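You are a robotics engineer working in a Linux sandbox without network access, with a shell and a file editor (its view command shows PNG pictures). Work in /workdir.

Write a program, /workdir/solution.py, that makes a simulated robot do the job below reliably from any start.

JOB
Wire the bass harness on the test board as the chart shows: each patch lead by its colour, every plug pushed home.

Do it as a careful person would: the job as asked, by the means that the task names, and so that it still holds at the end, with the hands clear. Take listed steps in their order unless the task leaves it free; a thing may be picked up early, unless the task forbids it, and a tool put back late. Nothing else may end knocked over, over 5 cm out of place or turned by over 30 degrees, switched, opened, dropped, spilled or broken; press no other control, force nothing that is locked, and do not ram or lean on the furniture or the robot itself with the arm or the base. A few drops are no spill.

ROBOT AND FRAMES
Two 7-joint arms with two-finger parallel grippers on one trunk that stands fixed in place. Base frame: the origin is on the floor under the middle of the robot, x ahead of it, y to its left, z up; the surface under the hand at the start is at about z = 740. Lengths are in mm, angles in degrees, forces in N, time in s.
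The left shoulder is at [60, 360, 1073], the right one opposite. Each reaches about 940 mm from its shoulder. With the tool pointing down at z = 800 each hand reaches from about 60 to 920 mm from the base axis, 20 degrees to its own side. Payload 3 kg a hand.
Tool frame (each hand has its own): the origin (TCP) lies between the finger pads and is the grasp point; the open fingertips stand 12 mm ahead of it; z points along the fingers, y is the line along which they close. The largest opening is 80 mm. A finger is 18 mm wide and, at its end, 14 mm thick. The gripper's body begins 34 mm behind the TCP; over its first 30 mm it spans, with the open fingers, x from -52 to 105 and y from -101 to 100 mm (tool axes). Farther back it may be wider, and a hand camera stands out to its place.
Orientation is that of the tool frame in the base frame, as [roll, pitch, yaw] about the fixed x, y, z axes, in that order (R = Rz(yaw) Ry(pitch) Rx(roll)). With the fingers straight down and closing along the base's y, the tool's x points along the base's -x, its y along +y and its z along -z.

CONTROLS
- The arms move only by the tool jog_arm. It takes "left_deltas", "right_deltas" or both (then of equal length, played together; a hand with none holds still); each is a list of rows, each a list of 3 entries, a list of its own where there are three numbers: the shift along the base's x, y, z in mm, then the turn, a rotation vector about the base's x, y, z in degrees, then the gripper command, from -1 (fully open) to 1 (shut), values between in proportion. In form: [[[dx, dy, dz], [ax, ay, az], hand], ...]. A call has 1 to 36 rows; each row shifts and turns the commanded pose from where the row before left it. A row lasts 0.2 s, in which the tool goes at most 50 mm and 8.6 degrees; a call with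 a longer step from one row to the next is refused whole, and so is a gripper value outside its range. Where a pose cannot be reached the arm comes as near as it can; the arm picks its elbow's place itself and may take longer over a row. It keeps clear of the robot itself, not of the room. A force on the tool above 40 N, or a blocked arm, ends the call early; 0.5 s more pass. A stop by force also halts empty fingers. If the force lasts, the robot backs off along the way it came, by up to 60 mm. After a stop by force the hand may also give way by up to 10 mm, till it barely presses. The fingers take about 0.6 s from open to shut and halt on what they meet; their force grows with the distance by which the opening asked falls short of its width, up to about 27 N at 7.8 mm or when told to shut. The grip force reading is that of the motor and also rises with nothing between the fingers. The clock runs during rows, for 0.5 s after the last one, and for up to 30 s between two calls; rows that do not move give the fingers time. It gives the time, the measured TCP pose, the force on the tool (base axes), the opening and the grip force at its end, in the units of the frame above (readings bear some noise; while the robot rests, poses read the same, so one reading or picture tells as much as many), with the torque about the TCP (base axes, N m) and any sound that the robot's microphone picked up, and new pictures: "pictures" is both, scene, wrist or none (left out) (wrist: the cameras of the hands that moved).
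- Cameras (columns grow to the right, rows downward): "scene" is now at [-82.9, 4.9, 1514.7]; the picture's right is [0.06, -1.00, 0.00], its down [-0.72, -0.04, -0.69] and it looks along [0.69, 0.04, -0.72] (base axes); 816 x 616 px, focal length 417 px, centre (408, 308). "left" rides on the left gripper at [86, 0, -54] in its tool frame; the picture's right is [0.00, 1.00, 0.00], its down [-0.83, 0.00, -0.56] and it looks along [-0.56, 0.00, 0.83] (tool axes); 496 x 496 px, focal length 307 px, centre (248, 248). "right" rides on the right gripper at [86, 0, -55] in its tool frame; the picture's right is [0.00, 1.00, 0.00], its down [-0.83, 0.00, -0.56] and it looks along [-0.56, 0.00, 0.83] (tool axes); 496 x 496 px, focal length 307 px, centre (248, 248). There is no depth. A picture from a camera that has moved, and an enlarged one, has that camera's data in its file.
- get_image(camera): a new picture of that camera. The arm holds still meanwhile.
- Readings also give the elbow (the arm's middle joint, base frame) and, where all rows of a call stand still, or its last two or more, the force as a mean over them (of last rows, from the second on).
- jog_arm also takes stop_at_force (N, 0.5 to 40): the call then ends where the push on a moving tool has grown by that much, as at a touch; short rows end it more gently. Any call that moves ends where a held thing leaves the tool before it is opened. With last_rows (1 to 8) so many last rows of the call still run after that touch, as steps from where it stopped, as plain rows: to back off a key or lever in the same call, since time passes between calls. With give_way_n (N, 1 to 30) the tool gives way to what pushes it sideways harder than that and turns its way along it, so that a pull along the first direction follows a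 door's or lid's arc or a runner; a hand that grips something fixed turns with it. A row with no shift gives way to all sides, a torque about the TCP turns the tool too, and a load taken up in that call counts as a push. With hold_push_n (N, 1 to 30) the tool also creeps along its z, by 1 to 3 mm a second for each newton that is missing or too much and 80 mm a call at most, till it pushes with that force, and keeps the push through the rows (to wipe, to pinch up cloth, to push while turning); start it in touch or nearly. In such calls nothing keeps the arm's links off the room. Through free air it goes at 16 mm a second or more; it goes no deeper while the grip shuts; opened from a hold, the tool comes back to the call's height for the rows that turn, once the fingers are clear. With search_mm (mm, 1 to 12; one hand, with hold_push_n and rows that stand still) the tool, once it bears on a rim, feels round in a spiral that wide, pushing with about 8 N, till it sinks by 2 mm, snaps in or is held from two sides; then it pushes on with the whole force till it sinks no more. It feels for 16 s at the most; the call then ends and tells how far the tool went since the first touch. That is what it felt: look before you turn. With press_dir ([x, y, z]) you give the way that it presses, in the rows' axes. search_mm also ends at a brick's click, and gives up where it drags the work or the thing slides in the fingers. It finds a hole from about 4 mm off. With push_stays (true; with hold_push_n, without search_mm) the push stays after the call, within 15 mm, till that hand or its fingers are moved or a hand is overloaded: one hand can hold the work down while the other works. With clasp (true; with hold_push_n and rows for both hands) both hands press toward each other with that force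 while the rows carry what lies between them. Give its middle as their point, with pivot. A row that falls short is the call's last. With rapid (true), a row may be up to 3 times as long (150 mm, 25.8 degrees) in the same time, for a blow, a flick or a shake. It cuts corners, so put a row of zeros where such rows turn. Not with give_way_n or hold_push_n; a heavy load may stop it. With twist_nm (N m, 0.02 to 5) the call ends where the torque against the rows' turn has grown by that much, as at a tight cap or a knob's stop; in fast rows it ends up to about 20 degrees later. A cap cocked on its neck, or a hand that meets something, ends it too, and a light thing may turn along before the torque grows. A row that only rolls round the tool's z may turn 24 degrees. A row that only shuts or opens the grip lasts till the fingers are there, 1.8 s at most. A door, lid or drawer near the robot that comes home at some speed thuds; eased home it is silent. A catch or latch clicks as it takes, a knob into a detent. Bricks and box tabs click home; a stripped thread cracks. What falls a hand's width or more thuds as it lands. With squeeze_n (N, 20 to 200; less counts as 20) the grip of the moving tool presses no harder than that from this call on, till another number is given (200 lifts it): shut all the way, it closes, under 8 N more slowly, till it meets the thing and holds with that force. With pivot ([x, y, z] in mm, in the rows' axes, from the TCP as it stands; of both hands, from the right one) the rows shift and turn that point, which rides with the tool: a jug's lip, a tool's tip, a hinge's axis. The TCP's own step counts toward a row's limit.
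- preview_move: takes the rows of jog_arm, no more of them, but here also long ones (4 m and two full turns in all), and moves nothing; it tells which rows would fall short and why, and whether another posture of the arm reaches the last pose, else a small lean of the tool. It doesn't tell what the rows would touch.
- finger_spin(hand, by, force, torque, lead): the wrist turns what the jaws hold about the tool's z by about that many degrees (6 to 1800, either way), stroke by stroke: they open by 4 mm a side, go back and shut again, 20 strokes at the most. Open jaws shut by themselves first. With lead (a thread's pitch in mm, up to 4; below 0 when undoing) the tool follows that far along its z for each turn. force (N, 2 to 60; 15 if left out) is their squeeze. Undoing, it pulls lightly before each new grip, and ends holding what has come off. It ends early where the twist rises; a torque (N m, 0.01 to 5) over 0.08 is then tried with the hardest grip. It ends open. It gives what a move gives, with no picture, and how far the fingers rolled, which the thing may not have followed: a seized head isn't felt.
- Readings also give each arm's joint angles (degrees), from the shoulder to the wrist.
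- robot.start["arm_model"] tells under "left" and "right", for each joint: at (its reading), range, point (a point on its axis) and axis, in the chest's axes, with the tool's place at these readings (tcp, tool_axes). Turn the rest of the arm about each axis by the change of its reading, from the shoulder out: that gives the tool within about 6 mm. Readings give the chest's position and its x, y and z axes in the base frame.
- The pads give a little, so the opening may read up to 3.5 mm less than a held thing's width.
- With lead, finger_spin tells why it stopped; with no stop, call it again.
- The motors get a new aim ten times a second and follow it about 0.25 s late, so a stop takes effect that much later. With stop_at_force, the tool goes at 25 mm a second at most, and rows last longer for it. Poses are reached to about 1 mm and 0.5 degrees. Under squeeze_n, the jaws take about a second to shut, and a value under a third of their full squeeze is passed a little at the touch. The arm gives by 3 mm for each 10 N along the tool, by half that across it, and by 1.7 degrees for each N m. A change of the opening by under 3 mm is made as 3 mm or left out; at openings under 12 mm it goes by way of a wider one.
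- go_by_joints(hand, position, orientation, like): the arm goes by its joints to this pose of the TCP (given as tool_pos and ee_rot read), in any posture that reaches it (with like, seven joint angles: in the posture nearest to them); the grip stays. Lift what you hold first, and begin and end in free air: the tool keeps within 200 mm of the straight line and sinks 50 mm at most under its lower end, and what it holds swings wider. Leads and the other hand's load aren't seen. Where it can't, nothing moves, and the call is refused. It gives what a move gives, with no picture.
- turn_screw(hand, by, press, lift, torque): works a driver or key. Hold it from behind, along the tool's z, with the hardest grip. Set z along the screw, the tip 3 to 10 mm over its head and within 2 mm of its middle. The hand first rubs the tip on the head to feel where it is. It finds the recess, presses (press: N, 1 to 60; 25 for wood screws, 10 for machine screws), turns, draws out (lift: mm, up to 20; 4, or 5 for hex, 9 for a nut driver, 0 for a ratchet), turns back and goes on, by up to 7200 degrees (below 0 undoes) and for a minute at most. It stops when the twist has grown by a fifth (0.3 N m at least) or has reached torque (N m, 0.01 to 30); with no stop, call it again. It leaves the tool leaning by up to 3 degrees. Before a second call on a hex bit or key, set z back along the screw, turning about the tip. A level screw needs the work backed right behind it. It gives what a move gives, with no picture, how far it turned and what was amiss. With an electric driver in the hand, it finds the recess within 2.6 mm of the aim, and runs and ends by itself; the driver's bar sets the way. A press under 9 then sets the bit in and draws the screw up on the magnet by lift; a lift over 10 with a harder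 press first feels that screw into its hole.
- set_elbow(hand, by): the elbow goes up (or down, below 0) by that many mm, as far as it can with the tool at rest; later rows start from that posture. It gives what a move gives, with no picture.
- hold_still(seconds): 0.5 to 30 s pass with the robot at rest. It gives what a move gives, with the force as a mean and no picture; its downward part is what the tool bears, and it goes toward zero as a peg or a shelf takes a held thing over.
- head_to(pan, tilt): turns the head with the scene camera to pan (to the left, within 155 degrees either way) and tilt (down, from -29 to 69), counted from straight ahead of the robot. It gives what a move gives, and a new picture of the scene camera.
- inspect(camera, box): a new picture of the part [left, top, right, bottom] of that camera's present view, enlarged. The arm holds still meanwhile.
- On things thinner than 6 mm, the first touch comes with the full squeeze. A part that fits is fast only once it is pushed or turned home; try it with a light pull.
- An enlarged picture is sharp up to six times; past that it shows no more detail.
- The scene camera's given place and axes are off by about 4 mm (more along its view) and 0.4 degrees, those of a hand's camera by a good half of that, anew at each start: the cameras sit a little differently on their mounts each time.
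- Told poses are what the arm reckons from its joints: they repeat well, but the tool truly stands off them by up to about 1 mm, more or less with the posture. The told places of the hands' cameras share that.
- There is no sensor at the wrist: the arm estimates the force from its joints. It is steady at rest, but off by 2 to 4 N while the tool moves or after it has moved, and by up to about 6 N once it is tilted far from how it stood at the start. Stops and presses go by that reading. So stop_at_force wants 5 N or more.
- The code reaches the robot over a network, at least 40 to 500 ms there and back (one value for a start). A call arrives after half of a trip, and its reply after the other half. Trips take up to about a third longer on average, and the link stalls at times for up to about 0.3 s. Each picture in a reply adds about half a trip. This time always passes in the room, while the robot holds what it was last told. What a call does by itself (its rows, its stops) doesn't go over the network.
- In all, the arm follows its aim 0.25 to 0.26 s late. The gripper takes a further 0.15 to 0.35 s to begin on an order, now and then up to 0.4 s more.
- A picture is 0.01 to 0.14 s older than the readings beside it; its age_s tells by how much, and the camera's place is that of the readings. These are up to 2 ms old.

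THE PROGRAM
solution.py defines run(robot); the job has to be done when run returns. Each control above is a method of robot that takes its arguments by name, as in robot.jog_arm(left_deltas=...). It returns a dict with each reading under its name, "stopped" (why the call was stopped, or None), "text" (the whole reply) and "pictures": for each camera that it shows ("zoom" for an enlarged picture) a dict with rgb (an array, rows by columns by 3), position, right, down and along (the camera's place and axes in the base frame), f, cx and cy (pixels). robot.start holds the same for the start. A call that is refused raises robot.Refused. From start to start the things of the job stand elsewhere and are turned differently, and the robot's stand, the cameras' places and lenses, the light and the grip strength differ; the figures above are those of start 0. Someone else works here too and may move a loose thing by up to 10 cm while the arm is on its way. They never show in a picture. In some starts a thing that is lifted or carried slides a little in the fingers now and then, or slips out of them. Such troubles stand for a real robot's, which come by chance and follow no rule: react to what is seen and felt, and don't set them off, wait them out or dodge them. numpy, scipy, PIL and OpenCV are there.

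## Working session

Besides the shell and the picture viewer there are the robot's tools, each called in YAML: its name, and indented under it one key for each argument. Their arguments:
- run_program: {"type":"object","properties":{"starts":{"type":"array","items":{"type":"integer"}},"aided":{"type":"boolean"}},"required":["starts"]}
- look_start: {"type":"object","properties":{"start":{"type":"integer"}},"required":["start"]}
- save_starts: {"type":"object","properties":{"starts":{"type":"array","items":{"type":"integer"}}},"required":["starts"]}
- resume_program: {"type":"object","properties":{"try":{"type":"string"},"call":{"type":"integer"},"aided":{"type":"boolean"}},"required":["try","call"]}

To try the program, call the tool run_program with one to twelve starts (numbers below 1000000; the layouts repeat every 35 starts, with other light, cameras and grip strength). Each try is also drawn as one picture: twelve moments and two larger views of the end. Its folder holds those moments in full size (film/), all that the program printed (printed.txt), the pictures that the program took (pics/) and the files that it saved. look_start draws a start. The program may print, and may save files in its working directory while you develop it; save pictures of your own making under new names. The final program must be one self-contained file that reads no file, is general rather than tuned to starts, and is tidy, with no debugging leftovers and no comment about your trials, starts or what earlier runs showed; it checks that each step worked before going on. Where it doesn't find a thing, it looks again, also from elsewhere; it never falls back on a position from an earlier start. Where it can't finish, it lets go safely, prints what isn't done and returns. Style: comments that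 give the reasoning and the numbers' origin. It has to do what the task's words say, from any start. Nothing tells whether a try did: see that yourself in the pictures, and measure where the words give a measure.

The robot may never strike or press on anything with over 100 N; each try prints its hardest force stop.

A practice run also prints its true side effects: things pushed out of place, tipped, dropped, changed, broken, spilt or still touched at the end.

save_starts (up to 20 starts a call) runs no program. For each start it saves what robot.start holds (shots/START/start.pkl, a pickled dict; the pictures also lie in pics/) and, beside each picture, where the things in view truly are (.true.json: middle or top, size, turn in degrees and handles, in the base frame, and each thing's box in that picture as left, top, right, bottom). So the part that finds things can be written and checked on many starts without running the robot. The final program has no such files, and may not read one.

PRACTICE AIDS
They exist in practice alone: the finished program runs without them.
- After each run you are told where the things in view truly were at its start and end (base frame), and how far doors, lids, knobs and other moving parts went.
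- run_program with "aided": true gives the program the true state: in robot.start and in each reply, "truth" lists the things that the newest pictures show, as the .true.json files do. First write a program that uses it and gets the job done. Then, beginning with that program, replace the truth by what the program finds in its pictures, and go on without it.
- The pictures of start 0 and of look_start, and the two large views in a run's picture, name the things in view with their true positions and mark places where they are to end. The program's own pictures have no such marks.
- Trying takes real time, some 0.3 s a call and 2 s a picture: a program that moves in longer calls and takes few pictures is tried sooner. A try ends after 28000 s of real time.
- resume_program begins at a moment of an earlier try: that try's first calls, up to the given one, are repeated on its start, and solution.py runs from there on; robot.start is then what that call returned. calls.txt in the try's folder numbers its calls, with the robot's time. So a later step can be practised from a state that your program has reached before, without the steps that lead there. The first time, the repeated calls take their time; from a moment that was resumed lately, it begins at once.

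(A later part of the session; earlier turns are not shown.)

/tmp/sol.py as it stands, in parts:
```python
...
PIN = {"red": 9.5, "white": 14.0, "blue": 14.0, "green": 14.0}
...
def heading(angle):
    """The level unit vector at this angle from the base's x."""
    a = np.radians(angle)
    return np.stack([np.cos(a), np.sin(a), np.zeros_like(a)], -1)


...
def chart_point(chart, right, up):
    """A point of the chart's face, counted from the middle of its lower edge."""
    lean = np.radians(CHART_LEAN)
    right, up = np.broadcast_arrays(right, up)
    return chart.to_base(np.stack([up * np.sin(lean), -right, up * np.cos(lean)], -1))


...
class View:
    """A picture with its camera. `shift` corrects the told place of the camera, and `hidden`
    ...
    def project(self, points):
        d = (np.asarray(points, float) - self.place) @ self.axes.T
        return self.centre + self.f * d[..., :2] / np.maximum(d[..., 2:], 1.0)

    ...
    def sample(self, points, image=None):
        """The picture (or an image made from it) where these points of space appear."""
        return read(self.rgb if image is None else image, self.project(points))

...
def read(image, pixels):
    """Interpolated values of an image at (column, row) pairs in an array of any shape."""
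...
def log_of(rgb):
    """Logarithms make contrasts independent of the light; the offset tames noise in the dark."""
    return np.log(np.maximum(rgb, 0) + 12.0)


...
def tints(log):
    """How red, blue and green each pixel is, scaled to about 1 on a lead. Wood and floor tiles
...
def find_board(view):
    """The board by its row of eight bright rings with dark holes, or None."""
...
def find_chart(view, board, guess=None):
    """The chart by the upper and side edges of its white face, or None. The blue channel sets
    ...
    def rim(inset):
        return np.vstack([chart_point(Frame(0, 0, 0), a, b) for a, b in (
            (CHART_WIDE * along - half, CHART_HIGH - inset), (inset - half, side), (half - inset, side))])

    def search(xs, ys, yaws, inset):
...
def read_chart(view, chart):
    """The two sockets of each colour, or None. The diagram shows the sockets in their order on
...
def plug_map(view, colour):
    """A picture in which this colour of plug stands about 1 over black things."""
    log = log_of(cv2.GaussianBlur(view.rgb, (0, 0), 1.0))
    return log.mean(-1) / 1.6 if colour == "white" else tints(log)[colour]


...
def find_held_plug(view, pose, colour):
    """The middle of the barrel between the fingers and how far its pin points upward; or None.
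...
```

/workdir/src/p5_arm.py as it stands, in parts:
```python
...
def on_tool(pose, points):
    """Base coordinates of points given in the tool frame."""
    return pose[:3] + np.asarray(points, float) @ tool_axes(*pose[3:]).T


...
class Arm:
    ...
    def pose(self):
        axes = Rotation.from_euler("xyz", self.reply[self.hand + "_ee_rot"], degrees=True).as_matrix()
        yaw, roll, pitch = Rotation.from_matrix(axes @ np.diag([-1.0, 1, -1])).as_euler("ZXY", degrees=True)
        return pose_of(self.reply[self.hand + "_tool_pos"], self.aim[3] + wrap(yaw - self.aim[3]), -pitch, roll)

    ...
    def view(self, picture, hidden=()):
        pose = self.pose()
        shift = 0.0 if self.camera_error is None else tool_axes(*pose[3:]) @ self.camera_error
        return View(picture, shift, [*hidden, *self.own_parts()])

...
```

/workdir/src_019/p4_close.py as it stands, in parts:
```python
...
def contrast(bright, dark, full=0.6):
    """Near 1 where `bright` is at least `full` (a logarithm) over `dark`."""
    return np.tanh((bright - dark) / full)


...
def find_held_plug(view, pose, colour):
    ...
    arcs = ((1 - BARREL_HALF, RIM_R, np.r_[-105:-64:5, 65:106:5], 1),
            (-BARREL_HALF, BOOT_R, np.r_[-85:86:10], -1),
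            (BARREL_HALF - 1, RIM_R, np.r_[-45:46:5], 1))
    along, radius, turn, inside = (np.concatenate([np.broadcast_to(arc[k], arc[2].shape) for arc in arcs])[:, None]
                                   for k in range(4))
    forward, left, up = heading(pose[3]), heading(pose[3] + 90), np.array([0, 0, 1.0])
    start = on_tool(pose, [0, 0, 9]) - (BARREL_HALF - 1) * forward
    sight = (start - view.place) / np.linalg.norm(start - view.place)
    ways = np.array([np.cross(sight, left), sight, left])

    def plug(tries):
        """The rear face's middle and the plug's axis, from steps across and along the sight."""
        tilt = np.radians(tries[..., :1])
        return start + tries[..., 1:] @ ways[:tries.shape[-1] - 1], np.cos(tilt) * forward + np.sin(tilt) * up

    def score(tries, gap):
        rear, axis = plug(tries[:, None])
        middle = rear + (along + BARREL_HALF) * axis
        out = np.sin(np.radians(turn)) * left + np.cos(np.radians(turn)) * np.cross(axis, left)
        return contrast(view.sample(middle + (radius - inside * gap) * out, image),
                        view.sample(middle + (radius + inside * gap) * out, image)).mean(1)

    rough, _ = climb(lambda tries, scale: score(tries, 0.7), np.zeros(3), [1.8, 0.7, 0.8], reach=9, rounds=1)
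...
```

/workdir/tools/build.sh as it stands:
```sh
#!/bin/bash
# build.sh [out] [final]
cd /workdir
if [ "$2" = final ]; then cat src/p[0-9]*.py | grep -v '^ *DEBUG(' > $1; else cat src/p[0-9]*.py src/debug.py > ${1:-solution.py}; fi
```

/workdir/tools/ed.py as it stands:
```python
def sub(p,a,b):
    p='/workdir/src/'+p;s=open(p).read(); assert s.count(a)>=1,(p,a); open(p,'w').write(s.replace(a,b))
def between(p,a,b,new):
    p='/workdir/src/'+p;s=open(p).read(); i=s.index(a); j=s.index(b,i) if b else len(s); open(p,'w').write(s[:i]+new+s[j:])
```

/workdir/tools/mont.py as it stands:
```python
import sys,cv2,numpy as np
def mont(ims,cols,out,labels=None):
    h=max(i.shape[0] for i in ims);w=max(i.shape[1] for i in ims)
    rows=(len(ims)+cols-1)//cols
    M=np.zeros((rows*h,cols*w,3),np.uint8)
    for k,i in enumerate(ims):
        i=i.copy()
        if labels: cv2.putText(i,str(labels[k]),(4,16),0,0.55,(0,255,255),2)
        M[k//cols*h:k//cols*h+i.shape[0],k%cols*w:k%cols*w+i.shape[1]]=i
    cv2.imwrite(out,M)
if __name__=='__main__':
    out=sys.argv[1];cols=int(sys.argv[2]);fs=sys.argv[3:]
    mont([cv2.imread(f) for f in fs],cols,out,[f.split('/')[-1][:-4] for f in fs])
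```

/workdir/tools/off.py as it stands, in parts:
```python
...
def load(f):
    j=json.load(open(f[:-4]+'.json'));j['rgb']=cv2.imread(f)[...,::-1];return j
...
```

View /workdir/v/a.png

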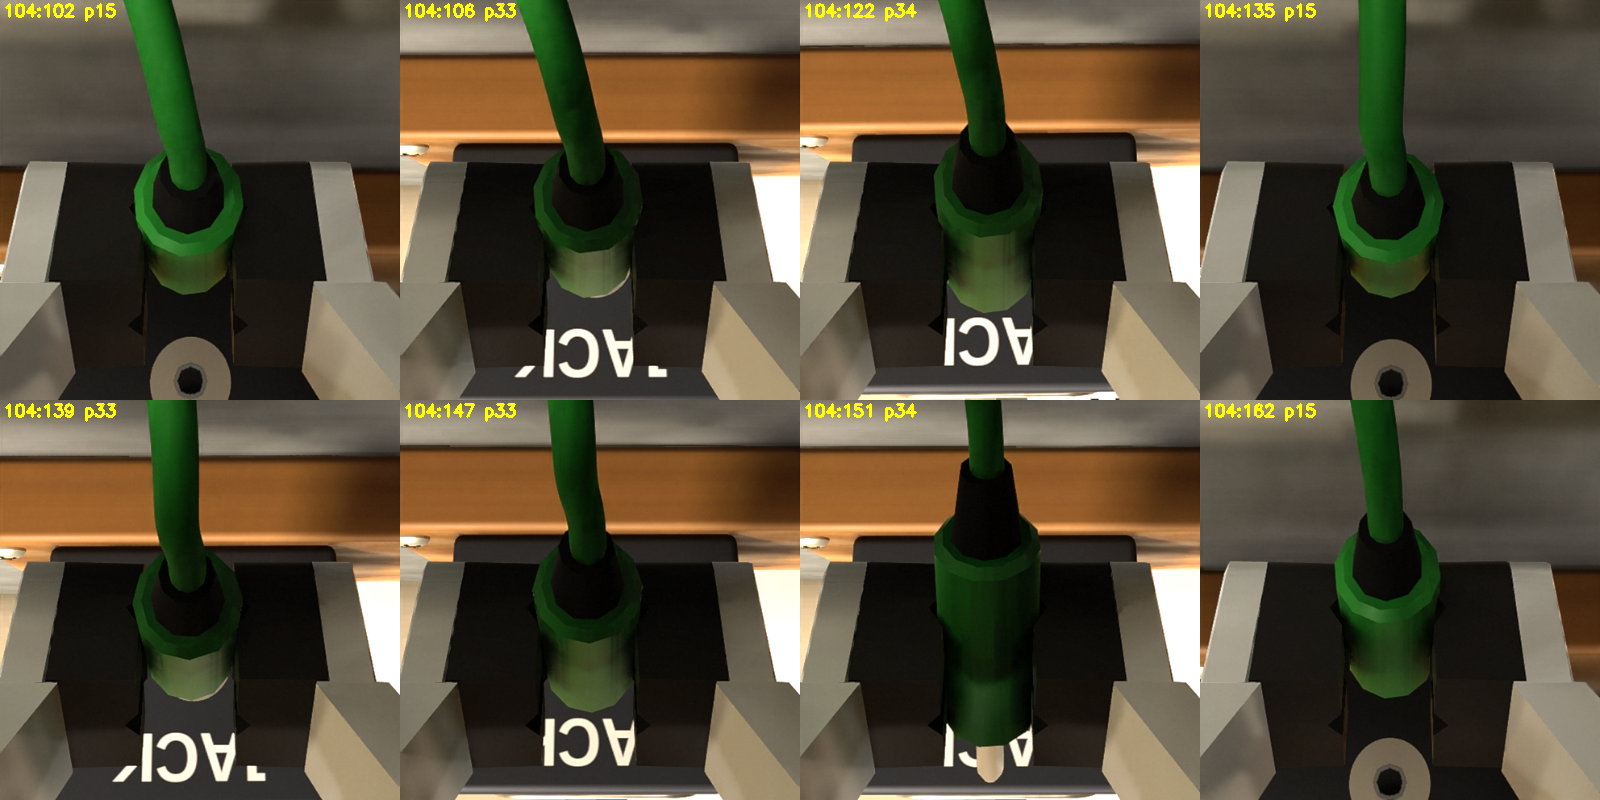

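```bash
cd /workdir; ls runs/*/h*_held.pkl | wc -l; cat > tools/t_held2.py <<'EOF'
import pickle,glob,sys,re,numpy as np
exec(open('tools/off.py').read())
from multiprocessing import Pool
def one(f):
    d=pickle.load(open(f,'rb'));v=S.View(d);pose=d['pose']
    r=S.find_held_plug(v,pose,d['colour'])
    n=int(f.split('/')[-1][1:4]);log=open(f.rsplit('/',1)[0]+'/log.txt').read().splitlines()
    nxt=[l for l in log[n:n+4] if ' push ' in l or 'TROUBLE' in l]
    res='?' if not nxt else ('OK' if re.search(r'push \d+ \w+ True',nxt[0]) else ('TR' if 'TROUBLE' in nxt[0] else 'miss'))
    if r:
        t=np.radians(r[1]);ax=np.cos(t)*S.heading(pose[3])+[0,0,np.sin(t)]
        tip=r[0]+(14+S.PIN[d['colour']])*ax-pose[:3]
        r=np.r_[tip@S.heading(pose[3]),tip@S.heading(pose[3]+90),tip[2],r[1]]
    return f,(d['colour'],res,pose[4],r)
fs=sorted(glob.glob('runs/0[12][0-9]_*/h*_held.pkl'));fs=[f for f in fs if int(f[5:8])>=18]
with Pool(2) as p: R=dict(p.map(one,fs))
pickle.dump(R,open(sys.argv[1],'wb'))
EOF
time python3 tools/t_held2.py /tmp/old.pkl; python3 - <<'EOF'
import pickle,numpy as np
R=pickle.load(open('/tmp/old.pkl','rb'))
import collections
print(collections.Counter(v[1] for v in R.values()))
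for f,(c,res,p,r) in R.items():
    if res!='OK' or r is None or abs(r[3])>6: print(f[5:-9],c,res,'%.0f'%p,None if r is None else np.round(r,1))
EOF
```

```text
303
Counter({'OK': 204, 'miss': 61, '?': 25, 'TR': 13})
018_start0/h012 red miss 15 [26.6 -0.3 -8.6 -0.2]
018_start0/h019 red ? 15 [27.  -0.2 -8.2  0.1]
018_start0/h022 red ? 15 [27.  -0.3 -8.5 -0.2]
018_start0/h025 red ? 15 [26.8  0.  -8.6 -0.2]
018_start0/h028 red miss 15 [26.9 -0.2 -7.8  1.9]
018_start0/h036 white miss 15 [31.  -0.1 -8.4 -0.1]
018_start0/h055 white miss 15 [29.6 -0.2 -5.5  3.6]
018_start0/h062 blue miss 15 [27.9 -0.1 -7.7  1.1]
018_start0/h069 blue miss 15 [28.7 -0.  -7.   1.5]
018_start0/h124 green miss 15 [33.  -0.  -8.3 -0.3]
018_start0/h131 green miss 15 [31.4  0.1 -7.2  2.1]
018_start12/h006 red miss 15 [27.4  0.  -7.5  0.2]
018_start12/h013 red ? 15 [28.1  0.2 -7.9  0.1]
018_start12/h016 red miss 15 [28.1  0.3 -8.3 -0.4]
018_start12/h024 white miss 15 [32.3  0.1 -7.9  1.1]
018_start12/h031 white ? 15 [32.4  0.5 -7.9  0.3]
018_start12/h034 white ? 15 [32.5 -0.1 -8.7  0.2]
018_start12/h037 white ? 15 [31.9  0.1 -8.7 -0.4]
018_start12/h040 white miss 15 [32.4  0.2 -8.1  0.2]
018_start12/h049 blue miss 15 [30.8  0.2 -2.5  7.9]
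018_start12/h053 blue miss 8 [30.4  0.4 -5.3  4.7]
018_start12/h060 blue ? 15 [31.6  0.1 -3.   7.1]
018_start12/h063 blue miss 8 [30.9  0.1 -7.1  0.1]
018_start12/h071 green miss 15 [29.9  0.3 -8.8  0.5]
018_start12/h075 green miss 14 [29.4  0.4 -9.2 -0.6]
018_start12/h079 green miss 15 [29.5  0.2 -8.8  0. ]
018_start12/h083 green miss 15 [29.4  0.2 -9.  -0.2]
018_start12/h087 green miss 15 [29.6  0.3 -9.4 -0.9]
018_start12/h091 green miss 16 [30.   0.5 -9.4 -0.3]
018_start12/h102 green miss 15 [31.5  0.1 -7.9  0.2]
018_start12/h106 green miss 15 [31.6  0.3 -8.1  0. ]
018_start12/h110 green miss 15 [31.8  0.3 -8.  -0.2]
018_start12/h114 green miss 15 [31.4  0.2 -8.  -0.1]
018_start12/h118 green miss 14 [31.   0.3 -8.5 -1.3]
018_start12/h153 green ? 15 [30.4 -0.1 -7.2  0.2]
018_start12/h156 green miss 15 [30.1  0.1 -6.8  0.3]
018_start19/h006 red miss 15 [28.7 -0.2 -7.7  0.4]
018_start19/h013 red miss 15 [26.9 -0.  -8.5 -0.2]
018_start19/h021 white TR 15 [36.5  0.4 -6.4  3.2]
018_start19/h030 white miss 15 [32.5 -0.2 -8.   1. ]
018_start19/h034 white miss 14 [32.4 -0.1 -8.1  0. ]
018_start19/h041 white miss 15 [32.1 -0.3 -7.9  0.1]
018_start19/h060 blue miss 15 [31.3 -0.5 -7.9  0. ]
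018_start19/h067 blue miss 15 [29.4 -0.6 -8.5 -1.8]
018_start19/h075 green miss 15 [31.  -0.5 -8.3  0.2]
018_start19/h082 green miss 15 [30.9 -0.3 -7.7  0.1]
018_start2/h006 red miss 15 [24.3 -0.3 -8.6  0.7]
018_start2/h013 red miss 15 [ 29.4  -0.  -14.1   0.7]
018_start2/h021 white miss 15 [32.5 -0.4 -8.3  0.7]
018_start2/h028 white miss 15 [33.1 -0.2 -8.3  0.7]
018_start2/h120 blue miss 15 [45.6 -0.4 -9.9  3.2]
018_start2/h124 blue miss 13 [ 45.2  -0.2 -11.6   0.9]
018_start2/h128 blue miss 12 [ 39.   -0.4 -10.8  -1.6]
018_start2/h132 blue miss 12 [ 45.4  -0.2 -13.2  -1. ]
018_start2/h136 blue miss 13 [ 45.5  -0.2 -12.1   0.4]
018_start2/h140 blue miss 13 [ 39.6  -0.4 -10.7  -1.1]
018_start2/h151 blue miss 15 [28.  -0.6 -7.3  3.6]
018_start2/h158 blue miss 15 [32.9 -0.5 -8.8 -4. ]
018_start2/h166 green miss 15 [31.3 -0.4 -8.2  0.1]
018_start2/h173 green miss 15 [30.9 -0.3 -8.2 -0.1]
019_start47/h084 blue TR 16 [ 20.   -0.3 -11.8 -14.1]
019_start47/h095 blue TR 15 [ 29.3   0.  -11.2 -15.6]
019_start47/h106 blue TR 15 [ 28.1   0.2 -10.9 -15.7]
019_start47/h119 blue TR 15 [ 29.2   0.1 -11.8 -15.6]
019_start55/h207 green TR 15 [23.2 -0.3 -9.5 -7.9]
019_start64/h121 blue TR 15 [ 45.4   0.4 -10.2   3.2]
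019_start64/h132 blue TR 15 [41.8  0.4 -9.   2. ]
019_start64/h250 white TR 15 [38.8 -0.6 -7.3  0.5]
019_start67/h010 red miss 15 [25.1  0.2 -9.4 -1.2]
019_start69/h018 red TR 16 [22.   0.2 -8.5 -3.9]
019_start69/h029 red TR 16 [20.4  0.2 -8.5 -5.1]
019_start69/h040 red TR 15 [22.   0.1 -8.5 -5.4]
020_start1/h048 white ? 15 [30.  -0.  -5.2  6.2]
020_start1/h055 white ? 15 [30.7 -0.4 -6.8  2.4]
020_start1/h067 blue ? 15 [31.  -0.2 -8.2  0.5]
020_start1/h074 blue ? 15 [29.7 -0.4 -6.3 -0.3]
020_start1/h082 blue ? 15 [30.9 -0.3 -8.1  0.2]
020_start1/h092 green ? 15 [30.7 -0.3 -8.1  0.8]
020_start5/h045 white ? 15 [30.2  0.  -7.7 -0.2]
020_start5/h052 white ? 15 [31.5 -0.3 -8.5 -0.1]
020_start5/h065 blue ? 15 [30.4 -0.2 -8.1  1.1]
020_start5/h072 blue ? 15 [31.1 -0.3 -8.  -0.3]
020_start5/h080 blue ? 15 [29.6 -0.3 -7.8  0.6]
020_start5/h094 green ? 15 [31.  -0.1 -8.2  0.5]
020_start9/h112 blue ? 15 [31.2 -0.4 -8.3 -0.2]
020_start9/h120 blue ? 15 [32.4 -0.2 -7.7  1.4]
020_start9/h131 green ? 15 [31.6 -0.  -7.1  2. ]
020_start9/h138 green ? 15 [32.9 -0.1 -7.6  0.3]
023_start104/h102 green miss 15 [ 26.9  -0.1 -17.  -17.5]
023_start104/h106 green miss 33 [31.6  0.1 -8.4  0.2]
023_start104/h110 green miss 33 [31.3  0.1 -8.7  0.2]
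023_start104/h114 green miss 34 [31.3 -0.2 -8.9  0.4]
023_start104/h118 green miss 34 [31.3  0.  -9.5  0. ]
023_start104/h122 green miss 34 [ 31.4   0.3 -10.5  -0.3]
023_start104/h135 green miss 15 [ 27.2   0.2 -16.4 -17.4]
023_start104/h139 green miss 33 [31.2  0.4 -7.8 -0.3]
023_start104/h143 green miss 33 [31.4  0.1 -8.5 -0.3]
023_start104/h147 green miss 33 [31.8  0.1 -9.8 -0.4]
023_start104/h151 green TR 34 None
023_start73/h045 white OK 15 [29.3 -0.2 -9.8 -7.2]
023_start82/h066 blue OK 15 [ 32.3   0.1 -12.9 -15.9]
023_start82/h075 blue OK 15 [ 27.6   0.  -12.  -16.4]
real	0m20.234s
user	0m31.082s
sys	0m7.976s
```

```bash
cd /workdir; cat > /tmp/e2.py <<'EOF'
import sys; sys.path.insert(0,'tools')
from ed import *
F='p4_close.py'
sub(F,'''    ways = np.array([np.cross(sight, left), sight, left])
''','''    ways = np.array([np.cross(sight, left), sight, left])
    # Glare may take the colour out of the barrel's top, but leaves it brighter than the board's
    # face. So for the front rim, all counts as plug that has the colour or is brighter.
    light = log_of(cv2.GaussianBlur(view.rgb.max(-1), (0, 0), 1.0))
    face = np.percentile(view.sample(start + np.arange(12.0, 24, 0.25)[:, None] * ways[0], light), 25)
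    solid = np.clip(np.maximum(1.5 * image, 2 * (light - face)), 0, 1)
''')
sub(F,'''        return contrast(view.sample(middle + (radius - inside * gap) * out, image),
                        view.sample(middle + (radius + inside * gap) * out, image)).mean(1)
''','''        pair = middle + (radius - inside * gap) * out, middle + (radius + inside * gap) * out
        return contrast(*(np.where(along[:, 0] > 0, view.sample(points, solid), view.sample(points, image))
                          for points in pair)).mean(1)
''')
EOF
python3 /tmp/e2.py; python3 - <<'EOF'
exec(open('/workdir/tools/off.py').read())
import pickle
ims=[]
for f in ['023_start104/h102','023_start104/h106','023_start104/h162','023_start82/h066','023_start73/h045','018_start12/h049','019_start47/h095','019_start67/h010']:
    d=pickle.load(open('runs/%s_held.pkl'%f,'rb'));view=S.View(d);pose=d['pose']
    forward,left=S.heading(pose[3]),S.heading(pose[3]+90)
    start = S.on_tool(pose, [0, 0, 9]) - 13 * forward
    sight = (start - view.place) / np.linalg.norm(start - view.place)
    w=np.cross(sight,left)
    im=np.ascontiguousarray(np.clip(view.rgb[...,::-1]*1.4,0,255).astype(np.uint8))
    for k in (0,12,24):
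        cv2.circle(im,tuple(np.rint(view.project(start+k*w)).astype(int).tolist()),4,(0,255,255),-1)
    ims.append(cv2.resize(im,(350,350)))
cv2.imwrite('v/a.png',np.vstack([np.hstack(ims[:4]),np.hstack(ims[4:])]))
EOF
```

```text
(no output)
```

View /workdir/v/a.png

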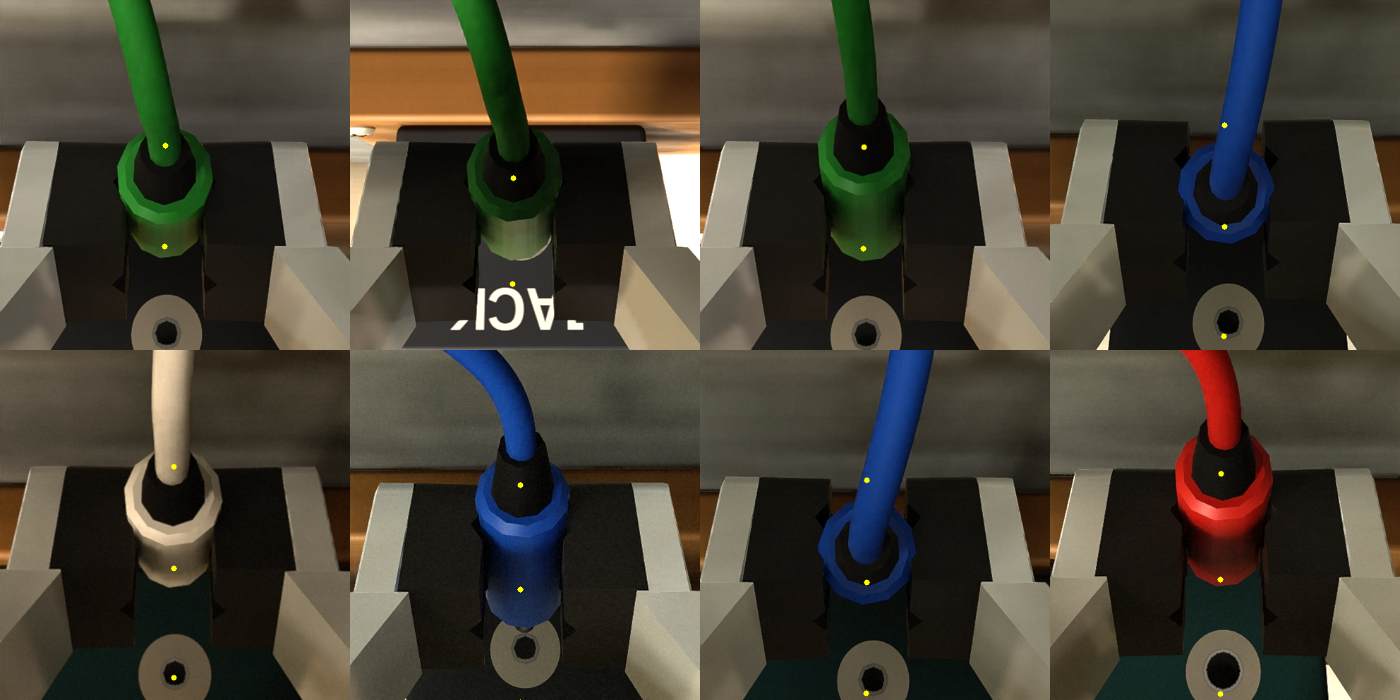

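```bash
cd /workdir; python3 tools/t_held2.py /tmp/new.pkl; cat > tools/cmp_held.py <<'EOF'
import pickle,numpy as np
A=pickle.load(open('/tmp/old.pkl','rb'));B=pickle.load(open('/tmp/new.pkl','rb'))
D=[]
for f in A:
    a,b=A[f][3],B[f][3]
    if a is not None and b is not None and A[f][1]=='OK': D.append(b-a)
    if (a is None)!=(b is None) or (a is not None and abs(a[2]-b[2])>0.7): print(f[5:-9],*A[f][:2],'%.0f'%A[f][2],None if a is None else np.round(a,1),None if b is None else np.round(b,1))
D=np.array(D);print(D.mean(0).round(2),D.std(0).round(2))
EOF
python3 tools/cmp_held.py
```

```text
018_start0/h036 white miss 15 [31.  -0.1 -8.4 -0.1] [29.5 -0.1  3.9 16.3]
018_start0/h055 white miss 15 [29.6 -0.2 -5.5  3.6] [27.6 -0.3  2.9 14.3]
018_start12/h024 white miss 15 [32.3  0.1 -7.9  1.1] [31.5  0.2  1.2 13.3]
018_start12/h031 white ? 15 [32.4  0.5 -7.9  0.3] [32.1  0.4 -3.2  6.5]
018_start12/h034 white ? 15 [32.5 -0.1 -8.7  0.2] [31.9 -0.1  1.  13.3]
018_start12/h037 white ? 15 [31.9  0.1 -8.7 -0.4] [31.6  0.  -2.2  8.3]
018_start12/h040 white miss 15 [32.4  0.2 -8.1  0.2] [32.5  0.1 -5.9  3.3]
018_start19/h006 red miss 15 [28.7 -0.2 -7.7  0.4] [28.6 -0.2 -4.1  6. ]
018_start19/h021 white TR 15 [36.5  0.4 -6.4  3.2] [ 36.5   0.4 -17.7 -11.6]
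018_start19/h030 white miss 15 [32.5 -0.2 -8.   1. ] [31.8 -0.1 -0.3 11.3]
018_start19/h034 white miss 14 [32.4 -0.1 -8.1  0. ] [31.7 -0.   2.6 14.5]
018_start19/h041 white miss 15 [32.1 -0.3 -7.9  0.1] [32.  -0.3 -4.2  5. ]
018_start2/h021 white miss 15 [32.5 -0.4 -8.3  0.7] [32.2 -0.4 -3.9  6.5]
018_start2/h028 white miss 15 [33.1 -0.2 -8.3  0.7] [32.6 -0.2 -0.8 10.7]
018_start2/h120 blue miss 15 [45.6 -0.4 -9.9  3.2] [41.  -0.4 -9.1  1.8]
018_start2/h128 blue miss 12 [ 39.   -0.4 -10.8  -1.6] [ 44.4  -0.4 -12.3  -0.1]
018_start2/h140 blue miss 13 [ 39.6  -0.4 -10.7  -1.1] [ 44.2  -0.5 -11.9  -0.1]
019_start38/h032 white OK 15 [28.4 -0.3 -7.6  0.3] [27.3 -0.3  4.4 16.4]
019_start38/h041 white OK 23 [33.3 -0.  -8.3  0.4] [33.   0.  -2.9  7.7]
019_start42/h032 white OK 15 [29.4 -0.1 -7.5  1.1] [27.7 -0.1  4.6 17.3]
019_start42/h041 white OK 15 [29.7 -0.3 -7.8  1.5] [28.  -0.3  4.  17.4]
019_start47/h036 white OK 15 [29.9  0.1 -8.3 -0. ] [28.7  0.1  3.3 15.5]
019_start47/h045 white OK 16 [31.6  0.1 -7.9  1. ] [31.2  0.2 -3.9  6.3]
019_start53/h037 white OK 15 [31.1 -0.2 -7.5  1.1] [29.7 -0.3  3.4 15.7]
019_start53/h046 white OK 15 [31.3 -0.  -7.1  1.1] [30.3 -0.   1.  11.9]
019_start54/h031 white OK 15 [29.2  0.3 -6.9  3.7] [27.8  0.3  3.2 17.3]
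019_start54/h039 white OK 15 [29.5 -0.1 -8.5  0.1] [28.3 -0.   4.1 17.3]
019_start55/h035 white OK 15 [30.9  0.  -8.4 -0.1] [29.5  0.1  4.7 17.7]
019_start55/h044 white OK 15 [30.5 -0.2 -8.8 -1.2] [29.9 -0.2  1.7 13. ]
019_start61/h041 white OK 16 [30.9 -0.4 -7.6  0.4] [29.7 -0.4  0.7 11.3]
019_start61/h049 white OK 15 [29.6 -0.1 -7.4  0.4] [27.7 -0.1  5.6 17.7]
019_start62/h083 white OK 15 [28.6  0.3 -8.2  0.1] [27.2  0.3  4.6 17.3]
019_start62/h092 white OK 15 [30.2  0.1 -8.3 -0.3] [28.8  0.2  4.7 17.3]
019_start64/h033 white OK 15 [31.1  0.2 -8.1  0.1] [30.1  0.2  0.5 11.3]
019_start64/h132 blue TR 15 [41.8  0.4 -9.   2. ] [45.7  0.2 -9.8  3. ]
019_start64/h173 green OK 15 [ 33.7   0.3 -12.1   4. ] [33.4  0.3 -9.2  7.9]
019_start64/h250 white TR 15 [38.8 -0.6 -7.3  0.5] [38.4 -0.6 -0.5  9.7]
019_start64/h316 white OK 23 [32.8 -0.3 -8.8 -0.1] [32.2 -0.4  1.  13.3]
019_start66/h036 white OK 15 [29.8 -0.3 -7.5  0.6] [28.3 -0.2  5.  17.3]
019_start66/h045 white OK 15 [29.4 -0.3 -6.8  1. ] [28.  -0.2  5.3 17.4]
019_start67/h033 white OK 15 [31.8  0.5 -8.8  0.2] [30.6  0.5  1.8 14.3]
019_start67/h041 white OK 15 [34.   0.3 -8.2  0.4] [34.   0.3 -9.2 -0.9]
019_start69/h072 white OK 15 [29.   0.3 -7.4  0.2] [27.2  0.3  5.5 17.3]
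019_start69/h081 white OK 15 [28.8  0.1 -7.3  0.6] [26.9  0.1  5.3 17.3]
020_start1/h010 red OK 15 [26.1 -0.2 -8.2  0.8] [24.1 -0.2  3.2 17.6]
020_start1/h041 white OK 15 [33.8 -0.1 -8.6  0.3] [ 33.8  -0.1 -11.9  -4.1]
020_start1/h048 white ? 15 [30.  -0.  -5.2  6.2] [28.1 -0.   3.5 17.7]
020_start1/h055 white ? 15 [30.7 -0.4 -6.8  2.4] [29.1 -0.4  3.  15.3]
020_start5/h045 white ? 15 [30.2  0.  -7.7 -0.2] [29.3  0.   0.7 10.9]
020_start5/h052 white ? 15 [31.5 -0.3 -8.5 -0.1] [31.  -0.3  2.6 15.3]
020_start9/h083 white OK 15 [33.1 -0.  -7.5  0.9] [32.5 -0.  -1.6  8.7]
020_start9/h090 white OK 15 [30.8 -0.1 -8.1 -0.3] [29.8 -0.  -0.2  9.9]
020_start9/h098 white OK 15 [31.3  0.1 -8.2 -1. ] [30.5  0.2  2.5 13.3]
023_start101/h039 white OK 15 [31.1 -0.2 -7.   1.9] [29.4 -0.2  3.9 16.3]
023_start101/h048 white OK 15 [29.6  0.6 -7.5  1.2] [27.8  0.7  4.6 17.3]
023_start102/h038 white OK 15 [31.5  0.2 -7.8  0.6] [30.4  0.2  1.1 12.3]
023_start102/h047 white OK 15 [31.1 -0.2 -9.  -0.6] [29.8 -0.2  1.9 13.7]
023_start104/h048 white OK 15 [31.5 -0.2 -8.5  0. ] [30.3 -0.2  1.6 13.4]
023_start104/h057 white OK 15 [30.3 -0.1 -8.4  0.5] [29.  -0.   4.3 17.7]
023_start104/h102 green miss 15 [ 26.9  -0.1 -17.  -17.5] [28.6 -0.2 -9.7 -7.2]
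023_start104/h106 green miss 33 [31.6  0.1 -8.4  0.2] [30.1  0.2  0.3 12.1]
023_start104/h110 green miss 33 [31.3  0.1 -8.7  0.2] [30.3  0.1  0.8 13.1]
023_start104/h114 green miss 34 [31.3 -0.2 -8.9  0.4] [29.5 -0.1  1.4 14.5]
023_start104/h122 green miss 34 [ 31.4   0.3 -10.5  -0.3] [28.2  0.3  3.8 19.3]
023_start104/h135 green miss 15 [ 27.2   0.2 -16.4 -17.4] [28.5  0.2 -9.8 -8.2]
023_start104/h139 green miss 33 [31.2  0.4 -7.8 -0.3] [30.1  0.4  0.4 10.9]
023_start104/h143 green miss 33 [31.4  0.1 -8.5 -0.3] [30.6  0.1  1.2 12.9]
023_start104/h147 green miss 33 [31.8  0.1 -9.8 -0.4] [29.   0.1  3.5 17.7]
023_start73/h036 white OK 15 [30.3 -0.1 -6.4  4.9] None
023_start73/h045 white OK 15 [29.3 -0.2 -9.8 -7.2] [29.5 -0.1  5.9 14.3]
023_start79/h043 white OK 15 [30.9 -0.2 -6.9  1.6] [29.2 -0.2  2.3 13.4]
023_start79/h052 white OK 15 [31.4  0.2 -6.6  1.5] [30.1  0.3  2.6 13.7]
023_start82/h020 red OK 15 [25.9 -0.  -8.6  0.6] [23.4  0.   4.1 19.3]
023_start82/h033 white OK 15 [31.5 -0.2 -8.4 -0.1] [30.6 -0.1  1.1 12.5]
023_start82/h042 white OK 15 [30.7  0.1 -8.5  0.4] [29.4  0.1  2.7 15.3]
023_start88/h058 white OK 15 [30.3  0.3 -7.3  1.1] [28.9  0.3  4.1 16.3]
023_start88/h067 white OK 15 [31.4  0.5 -8.   0.5] [30.5  0.5  1.5 13.3]
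023_start89/h011 red OK 15 [25.4  0.1 -8.1  0.9] [ 24.9   0.1 -17.6 -13.1]
023_start89/h034 white OK 15 [32.1 -0.2 -8.5  0.3] [32.  -0.2 -5.9  3.8]
023_start89/h043 white OK 15 [30.2  0.3 -8.3  0.2] [28.7  0.3  4.4 17.3]
023_start90/h052 white OK 15 [30.9 -0.1 -8.7 -0.1] [29.1 -0.1  3.8 16.3]
023_start90/h061 white OK 15 [31.2 -0.1 -9.4 -2.6] [30.5 -0.1  1.1 11.3]
023_start97/h042 white OK 15 [31.5  0.3 -5.9  5.6] [29.7  0.4  3.6 18.4]
023_start97/h051 white OK 15 [30.8  0.2 -8.   0.6] [29.2  0.3  4.5 17.3]
023_start99/h041 white OK 15 [32.6  0.5  0.1  5.7] [33.   0.5 -4.7 -0.5]
023_start99/h050 white OK 15 [33.7  0.2 -9.9  0.5] [31.   0.2  3.  17.3]
[-0.29  0.    2.47  3.32] [0.63 0.02 4.78 6.45]
```

```bash
cd /workdir; python3 - <<'EOF'
exec(open('/workdir/tools/off.py').read())
import pickle
rows=[]
for f in ['023_start104/h102','023_start104/h106','020_start1/h010','023_start82/h020','023_start89/h011','019_start64/h173']:
    d=pickle.load(open('runs/%s_held.pkl'%f,'rb'));view=S.View(d);pose=d['pose'];colour=d['colour']
    forward,left=S.heading(pose[3]),S.heading(pose[3]+90)
    start = S.on_tool(pose, [0, 0, 9]) - 13 * forward
    sight = (start - view.place) / np.linalg.norm(start - view.place)
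    w=np.cross(sight,left)
    image=S.plug_map(view,colour)
    light = S.log_of(cv2.GaussianBlur(view.rgb.max(-1), (0, 0), 1.0))
    face = np.percentile(view.sample(start + np.arange(12.0, 24, 0.25)[:, None] * w, light), 25)
    solid = np.clip(np.maximum(1.5 * image, 2 * (light - face)), 0, 1)
    g=lambda m:cv2.cvtColor(np.clip(m*200,0,255).astype(np.uint8),cv2.COLOR_GRAY2BGR)
    im=np.ascontiguousarray(np.clip(view.rgb[...,::-1]*1.4,0,255).astype(np.uint8))
    rows.append(np.vstack([cv2.resize(x[:,120:380],(220,380)) for x in (im,g(image),g(solid))]))
    print(f,np.rint(view.sample(start+np.arange(6,18,1.5)[:,None]*w)).astype(int).tolist())
cv2.imwrite('v/a.png',np.hstack(rows))
EOF
```

```text
023_start104/h102 [[12, 11, 8], [21, 68, 20], [28, 79, 26], [36, 53, 23], [37, 51, 22], [11, 10, 8], [12, 10, 9], [13, 12, 10]]
023_start104/h106 [[64, 68, 43], [69, 77, 49], [75, 88, 53], [38, 35, 35], [38, 36, 34], [105, 95, 84], [37, 35, 34], [210, 195, 171]]
020_start1/h010 [[106, 19, 11], [57, 12, 8], [46, 11, 7], [51, 11, 6], [71, 14, 8], [17, 15, 13], [17, 15, 13], [65, 58, 44]]
023_start82/h020 [[128, 23, 16], [79, 18, 10], [64, 18, 11], [71, 18, 11], [91, 21, 14], [21, 20, 17], [21, 20, 18], [22, 21, 18]]
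023_start89/h011 [[91, 16, 12], [33, 7, 5], [28, 10, 7], [29, 10, 9], [42, 12, 9], [9, 11, 13], [8, 16, 15], [8, 19, 18]]
019_start64/h173 [[15, 23, 7], [13, 25, 6], [18, 36, 10], [20, 45, 13], [18, 10, 4], [5, 8, 6], [10, 12, 10], [10, 13, 8]]
```

View /workdir/v/a.png

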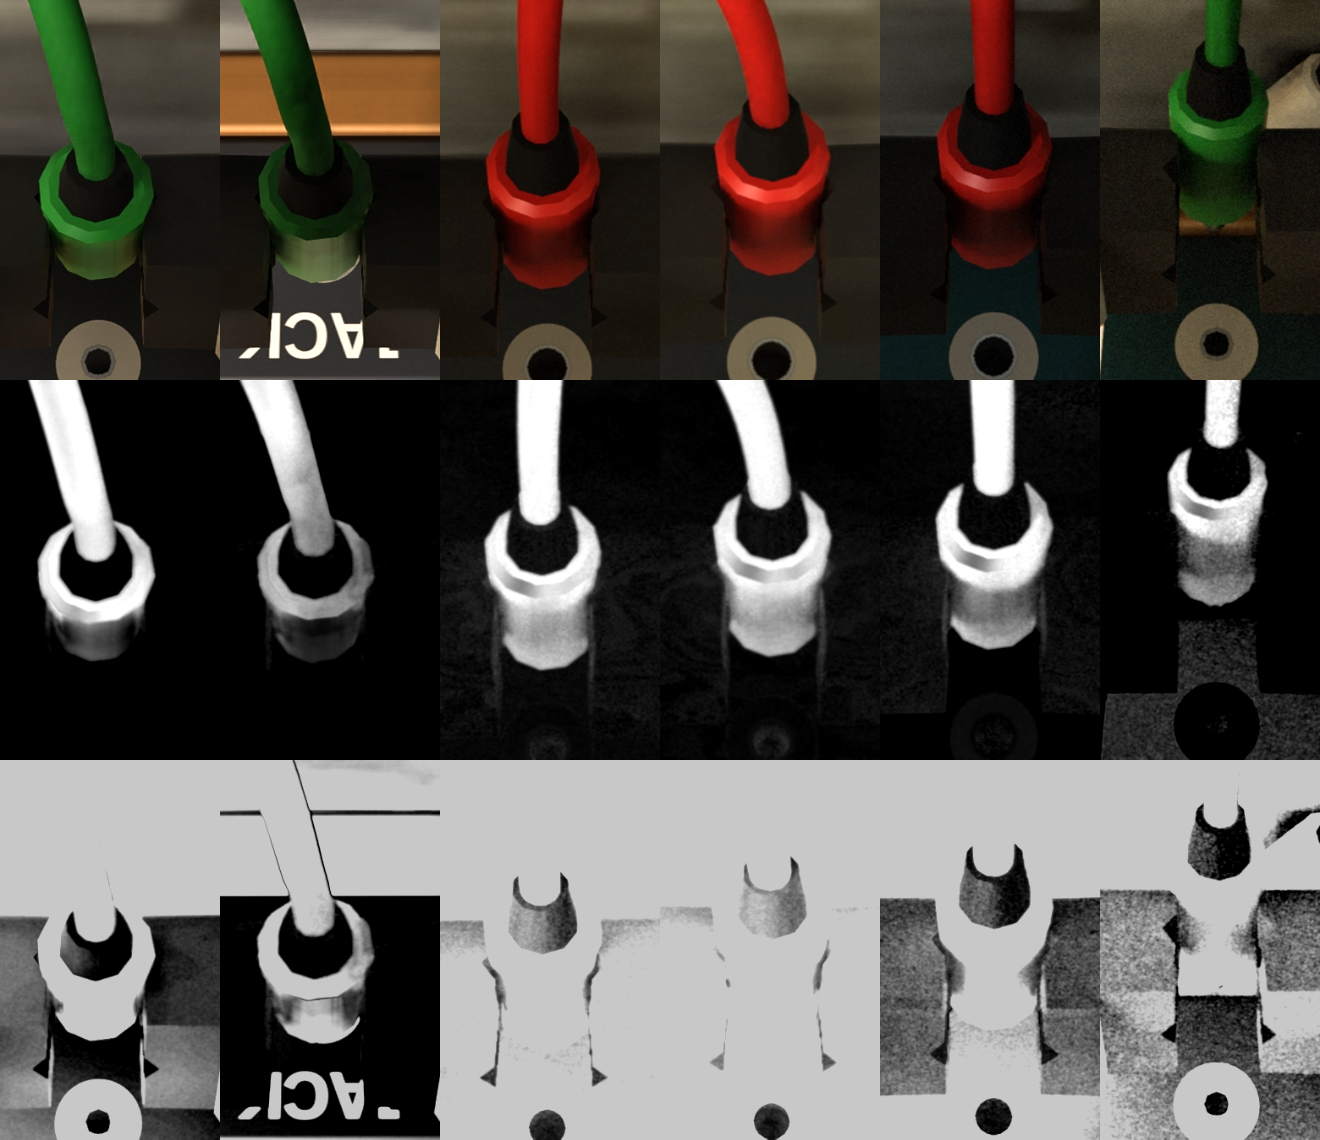

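```bash
cd /workdir; cat > /tmp/e3.py <<'EOF'
import sys; sys.path.insert(0,'tools')
from ed import *
F='p4_close.py'
between(F,"    # Glare may take the colour","\n    def plug(tries):",'''    # Glare may leave the barrel's top only a third of its colour. With the map capped near that
    # level, the edge of the fully coloured rear face can't pass for the front rim.
    capped = image if colour == "white" else 2 * np.minimum(image, 0.45)
''')
sub(F,"view.sample(points, solid)","view.sample(points, capped)")
EOF
python3 /tmp/e3.py; python3 tools/t_held2.py /tmp/new.pkl; python3 tools/cmp_held.py
```

```text
018_start2/h120 blue miss 15 [45.6 -0.4 -9.9  3.2] [40.4 -0.4 -8.8  1.9]
018_start2/h128 blue miss 12 [ 39.   -0.4 -10.8  -1.6] [ 45.3  -0.4 -12.5   0.1]
019_start64/h132 blue TR 15 [41.8  0.4 -9.   2. ] [45.7  0.2 -9.7  3.2]
023_start104/h102 green miss 15 [ 26.9  -0.1 -17.  -17.5] [28.5 -0.1 -9.6 -7.1]
023_start104/h106 green miss 33 [31.6  0.1 -8.4  0.2] [30.2  0.1 -0.  11.6]
023_start104/h110 green miss 33 [31.3  0.1 -8.7  0.2] [29.6  0.1  0.9 13.2]
023_start104/h114 green miss 34 [31.3 -0.2 -8.9  0.4] [29.7 -0.1  1.5 14.6]
023_start104/h118 green miss 34 [31.3  0.  -9.5  0. ] [28.7  0.1  2.9 16.9]
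023_start104/h122 green miss 34 [ 31.4   0.3 -10.5  -0.3] [28.   0.3  3.9 19.5]
023_start104/h135 green miss 15 [ 27.2   0.2 -16.4 -17.4] [28.8  0.2 -9.7 -8. ]
023_start104/h143 green miss 33 [31.4  0.1 -8.5 -0.3] [30.   0.2  1.3 13. ]
023_start104/h147 green miss 33 [31.8  0.1 -9.8 -0.4] [28.8  0.1  3.6 17.9]
[-0.01 -0.    0.07  0.1 ] [0.11 0.01 0.07 0.1 ]
```

```bash
cd /workdir; cat > tools/t_chart.py <<'EOF'
exec(open('/workdir/tools/off.py').read())
import os
rows=[]
for r in sorted(glob.glob('runs/0[12][0-9]_start*')):
    if int(r[5:8])<18 or int(r[5:8]) in (21,22): continue
    z=sorted(glob.glob(r+'/pics/*_zoom.png'))[:2];w=sorted(glob.glob(r+'/pics/*_scene.png'))[1]
    whole=S.View(load(w));board=S.find_board(S.View(load(z[0])));chart=S.find_chart(whole,board)
    view=S.View(load(z[1]));c2=S.find_chart(view,board,chart);chart=c2 or chart
    paper = np.median(S.log_of(view.sample(S.chart_point(chart, np.linspace(-190, 190, 40), 45.0))), 0)
    out=[]
    for socket, x in enumerate(S.TERMINAL_X):
        strip = S.chart_point(chart, x + np.arange(-7, 7.1, 0.5)[:, None], S.TERMINAL_Y - np.arange(0.0, 18))
        st = {c: np.median(t, 1).max() for c, t in S.tints(S.log_of(view.sample(strip)) - paper).items()}
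        c=max(st,key=st.get);out.append('%s%.2f'%(c[0],st[c]))
    print(r[5:],c2 is not None,*out,S.read_chart(view,chart) is not None)
    g=S.chart_point(chart,np.arange(-210,210,.5)[None,:],np.arange(215,150,-.5)[:,None])
    im=np.ascontiguousarray(view.sample(g)[...,::-1].astype(np.uint8))
    for x in S.TERMINAL_X: cv2.rectangle(im,(int((x+203)*2),48),(int((x+217)*2),84),(255,0,255),1)
    rows.append(im)
cv2.imwrite('v/a.png',np.vstack([np.hstack(rows[i:i+2]) for i in range(len(rows)-12,len(rows),2)]))
EOF
python3 tools/t_chart.py
```

```text
018_start0 True r1.20 b0.18 r1.18 b0.13 b1.14 g1.04 b1.13 g1.04 True
018_start12 True r1.19 r0.19 r1.19 r0.08 b1.09 g1.04 b1.09 g1.04 True
018_start19 True r1.17 b0.15 r1.18 b0.09 b1.08 g1.04 b1.09 g1.03 True
018_start2 True r1.19 b0.12 r1.16 b0.09 b1.06 g1.07 b1.06 g1.05 True
019_start38 True r1.20 b0.09 r1.20 b0.05 b1.11 g1.05 b1.11 g1.03 True
019_start42 True r1.19 b0.14 r1.21 b0.06 b1.11 g1.05 b1.09 g1.03 True
019_start47 True r1.21 r0.13 r1.21 b0.10 b1.13 g1.11 b1.13 g1.05 True
019_start53 True r1.18 b0.10 r1.18 b0.08 b1.06 g1.07 b1.06 g1.08 True
019_start54 True r1.17 b0.11 r1.16 b0.09 b1.04 g1.06 b1.03 g1.05 True
019_start55 True r1.21 b0.17 r1.19 b0.12 b1.14 g1.04 b1.12 g1.04 True
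019_start61 True r1.18 b0.19 r1.17 b0.19 b1.08 g1.03 b1.08 g1.04 True
019_start62 True r1.18 b0.09 r1.18 b0.06 b1.13 g1.04 b1.13 g0.98 True
019_start64 True r1.18 b0.12 r1.19 b0.11 b1.12 g1.04 b1.12 g1.06 True
019_start66 True r1.17 b0.10 r1.17 b0.08 b1.10 g1.01 b1.10 g1.03 True
019_start67 True r1.18 b0.12 r1.18 b0.06 b1.07 g1.07 b1.07 g1.05 True
019_start69 True r1.19 b0.11 r1.19 b0.11 b1.13 g1.03 b1.13 g1.00 True
020_start1 True r1.20 b0.13 r1.20 b0.09 b1.14 g1.04 b1.13 g1.03 True
020_start5 True r1.18 b0.09 r1.17 b0.06 b1.08 g1.07 b1.07 g1.08 True
020_start9 True r1.22 b0.17 r1.20 b0.14 b1.15 g1.05 b1.14 g1.05 True
023_start101 True r1.21 b0.17 r1.18 b0.15 b1.11 g1.00 b1.12 g1.01 True
023_start102 True r1.18 b0.08 r1.20 b0.06 b1.10 g1.03 b1.09 g1.05 True
023_start104 True r1.20 b0.12 r1.20 b0.12 b1.08 g1.06 b1.07 g1.04 True
023_start73 True r1.15 b0.06 r1.21 b0.07 b1.16 g1.06 b1.15 g1.06 True
023_start79 True r1.22 b0.16 r1.20 b0.14 b1.15 g1.06 b1.15 g1.04 True
023_start82 True r1.20 r0.11 r1.19 r0.18 b1.14 g1.10 b1.13 g1.05 True
023_start88 True r1.17 b0.09 r1.16 b0.09 b1.08 g1.04 b1.08 g1.01 True
023_start89 True r1.19 b0.02 r1.19 b0.03 b1.11 g1.03 b1.11 g0.99 True
023_start90 True r1.17 b0.12 r1.17 b0.08 b1.10 g1.02 b1.10 g1.02 True
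023_start96 True r1.16 b0.02 r1.16 b0.03 b0.04 g1.05 b0.04 g1.00 False
023_start97 True r1.20 b0.14 r1.20 b0.12 b1.12 g1.04 b1.11 g1.01 True
023_start99 True r1.21 b0.07 r1.20 b0.10 b1.11 g1.05 b1.12 g1.04 True
```

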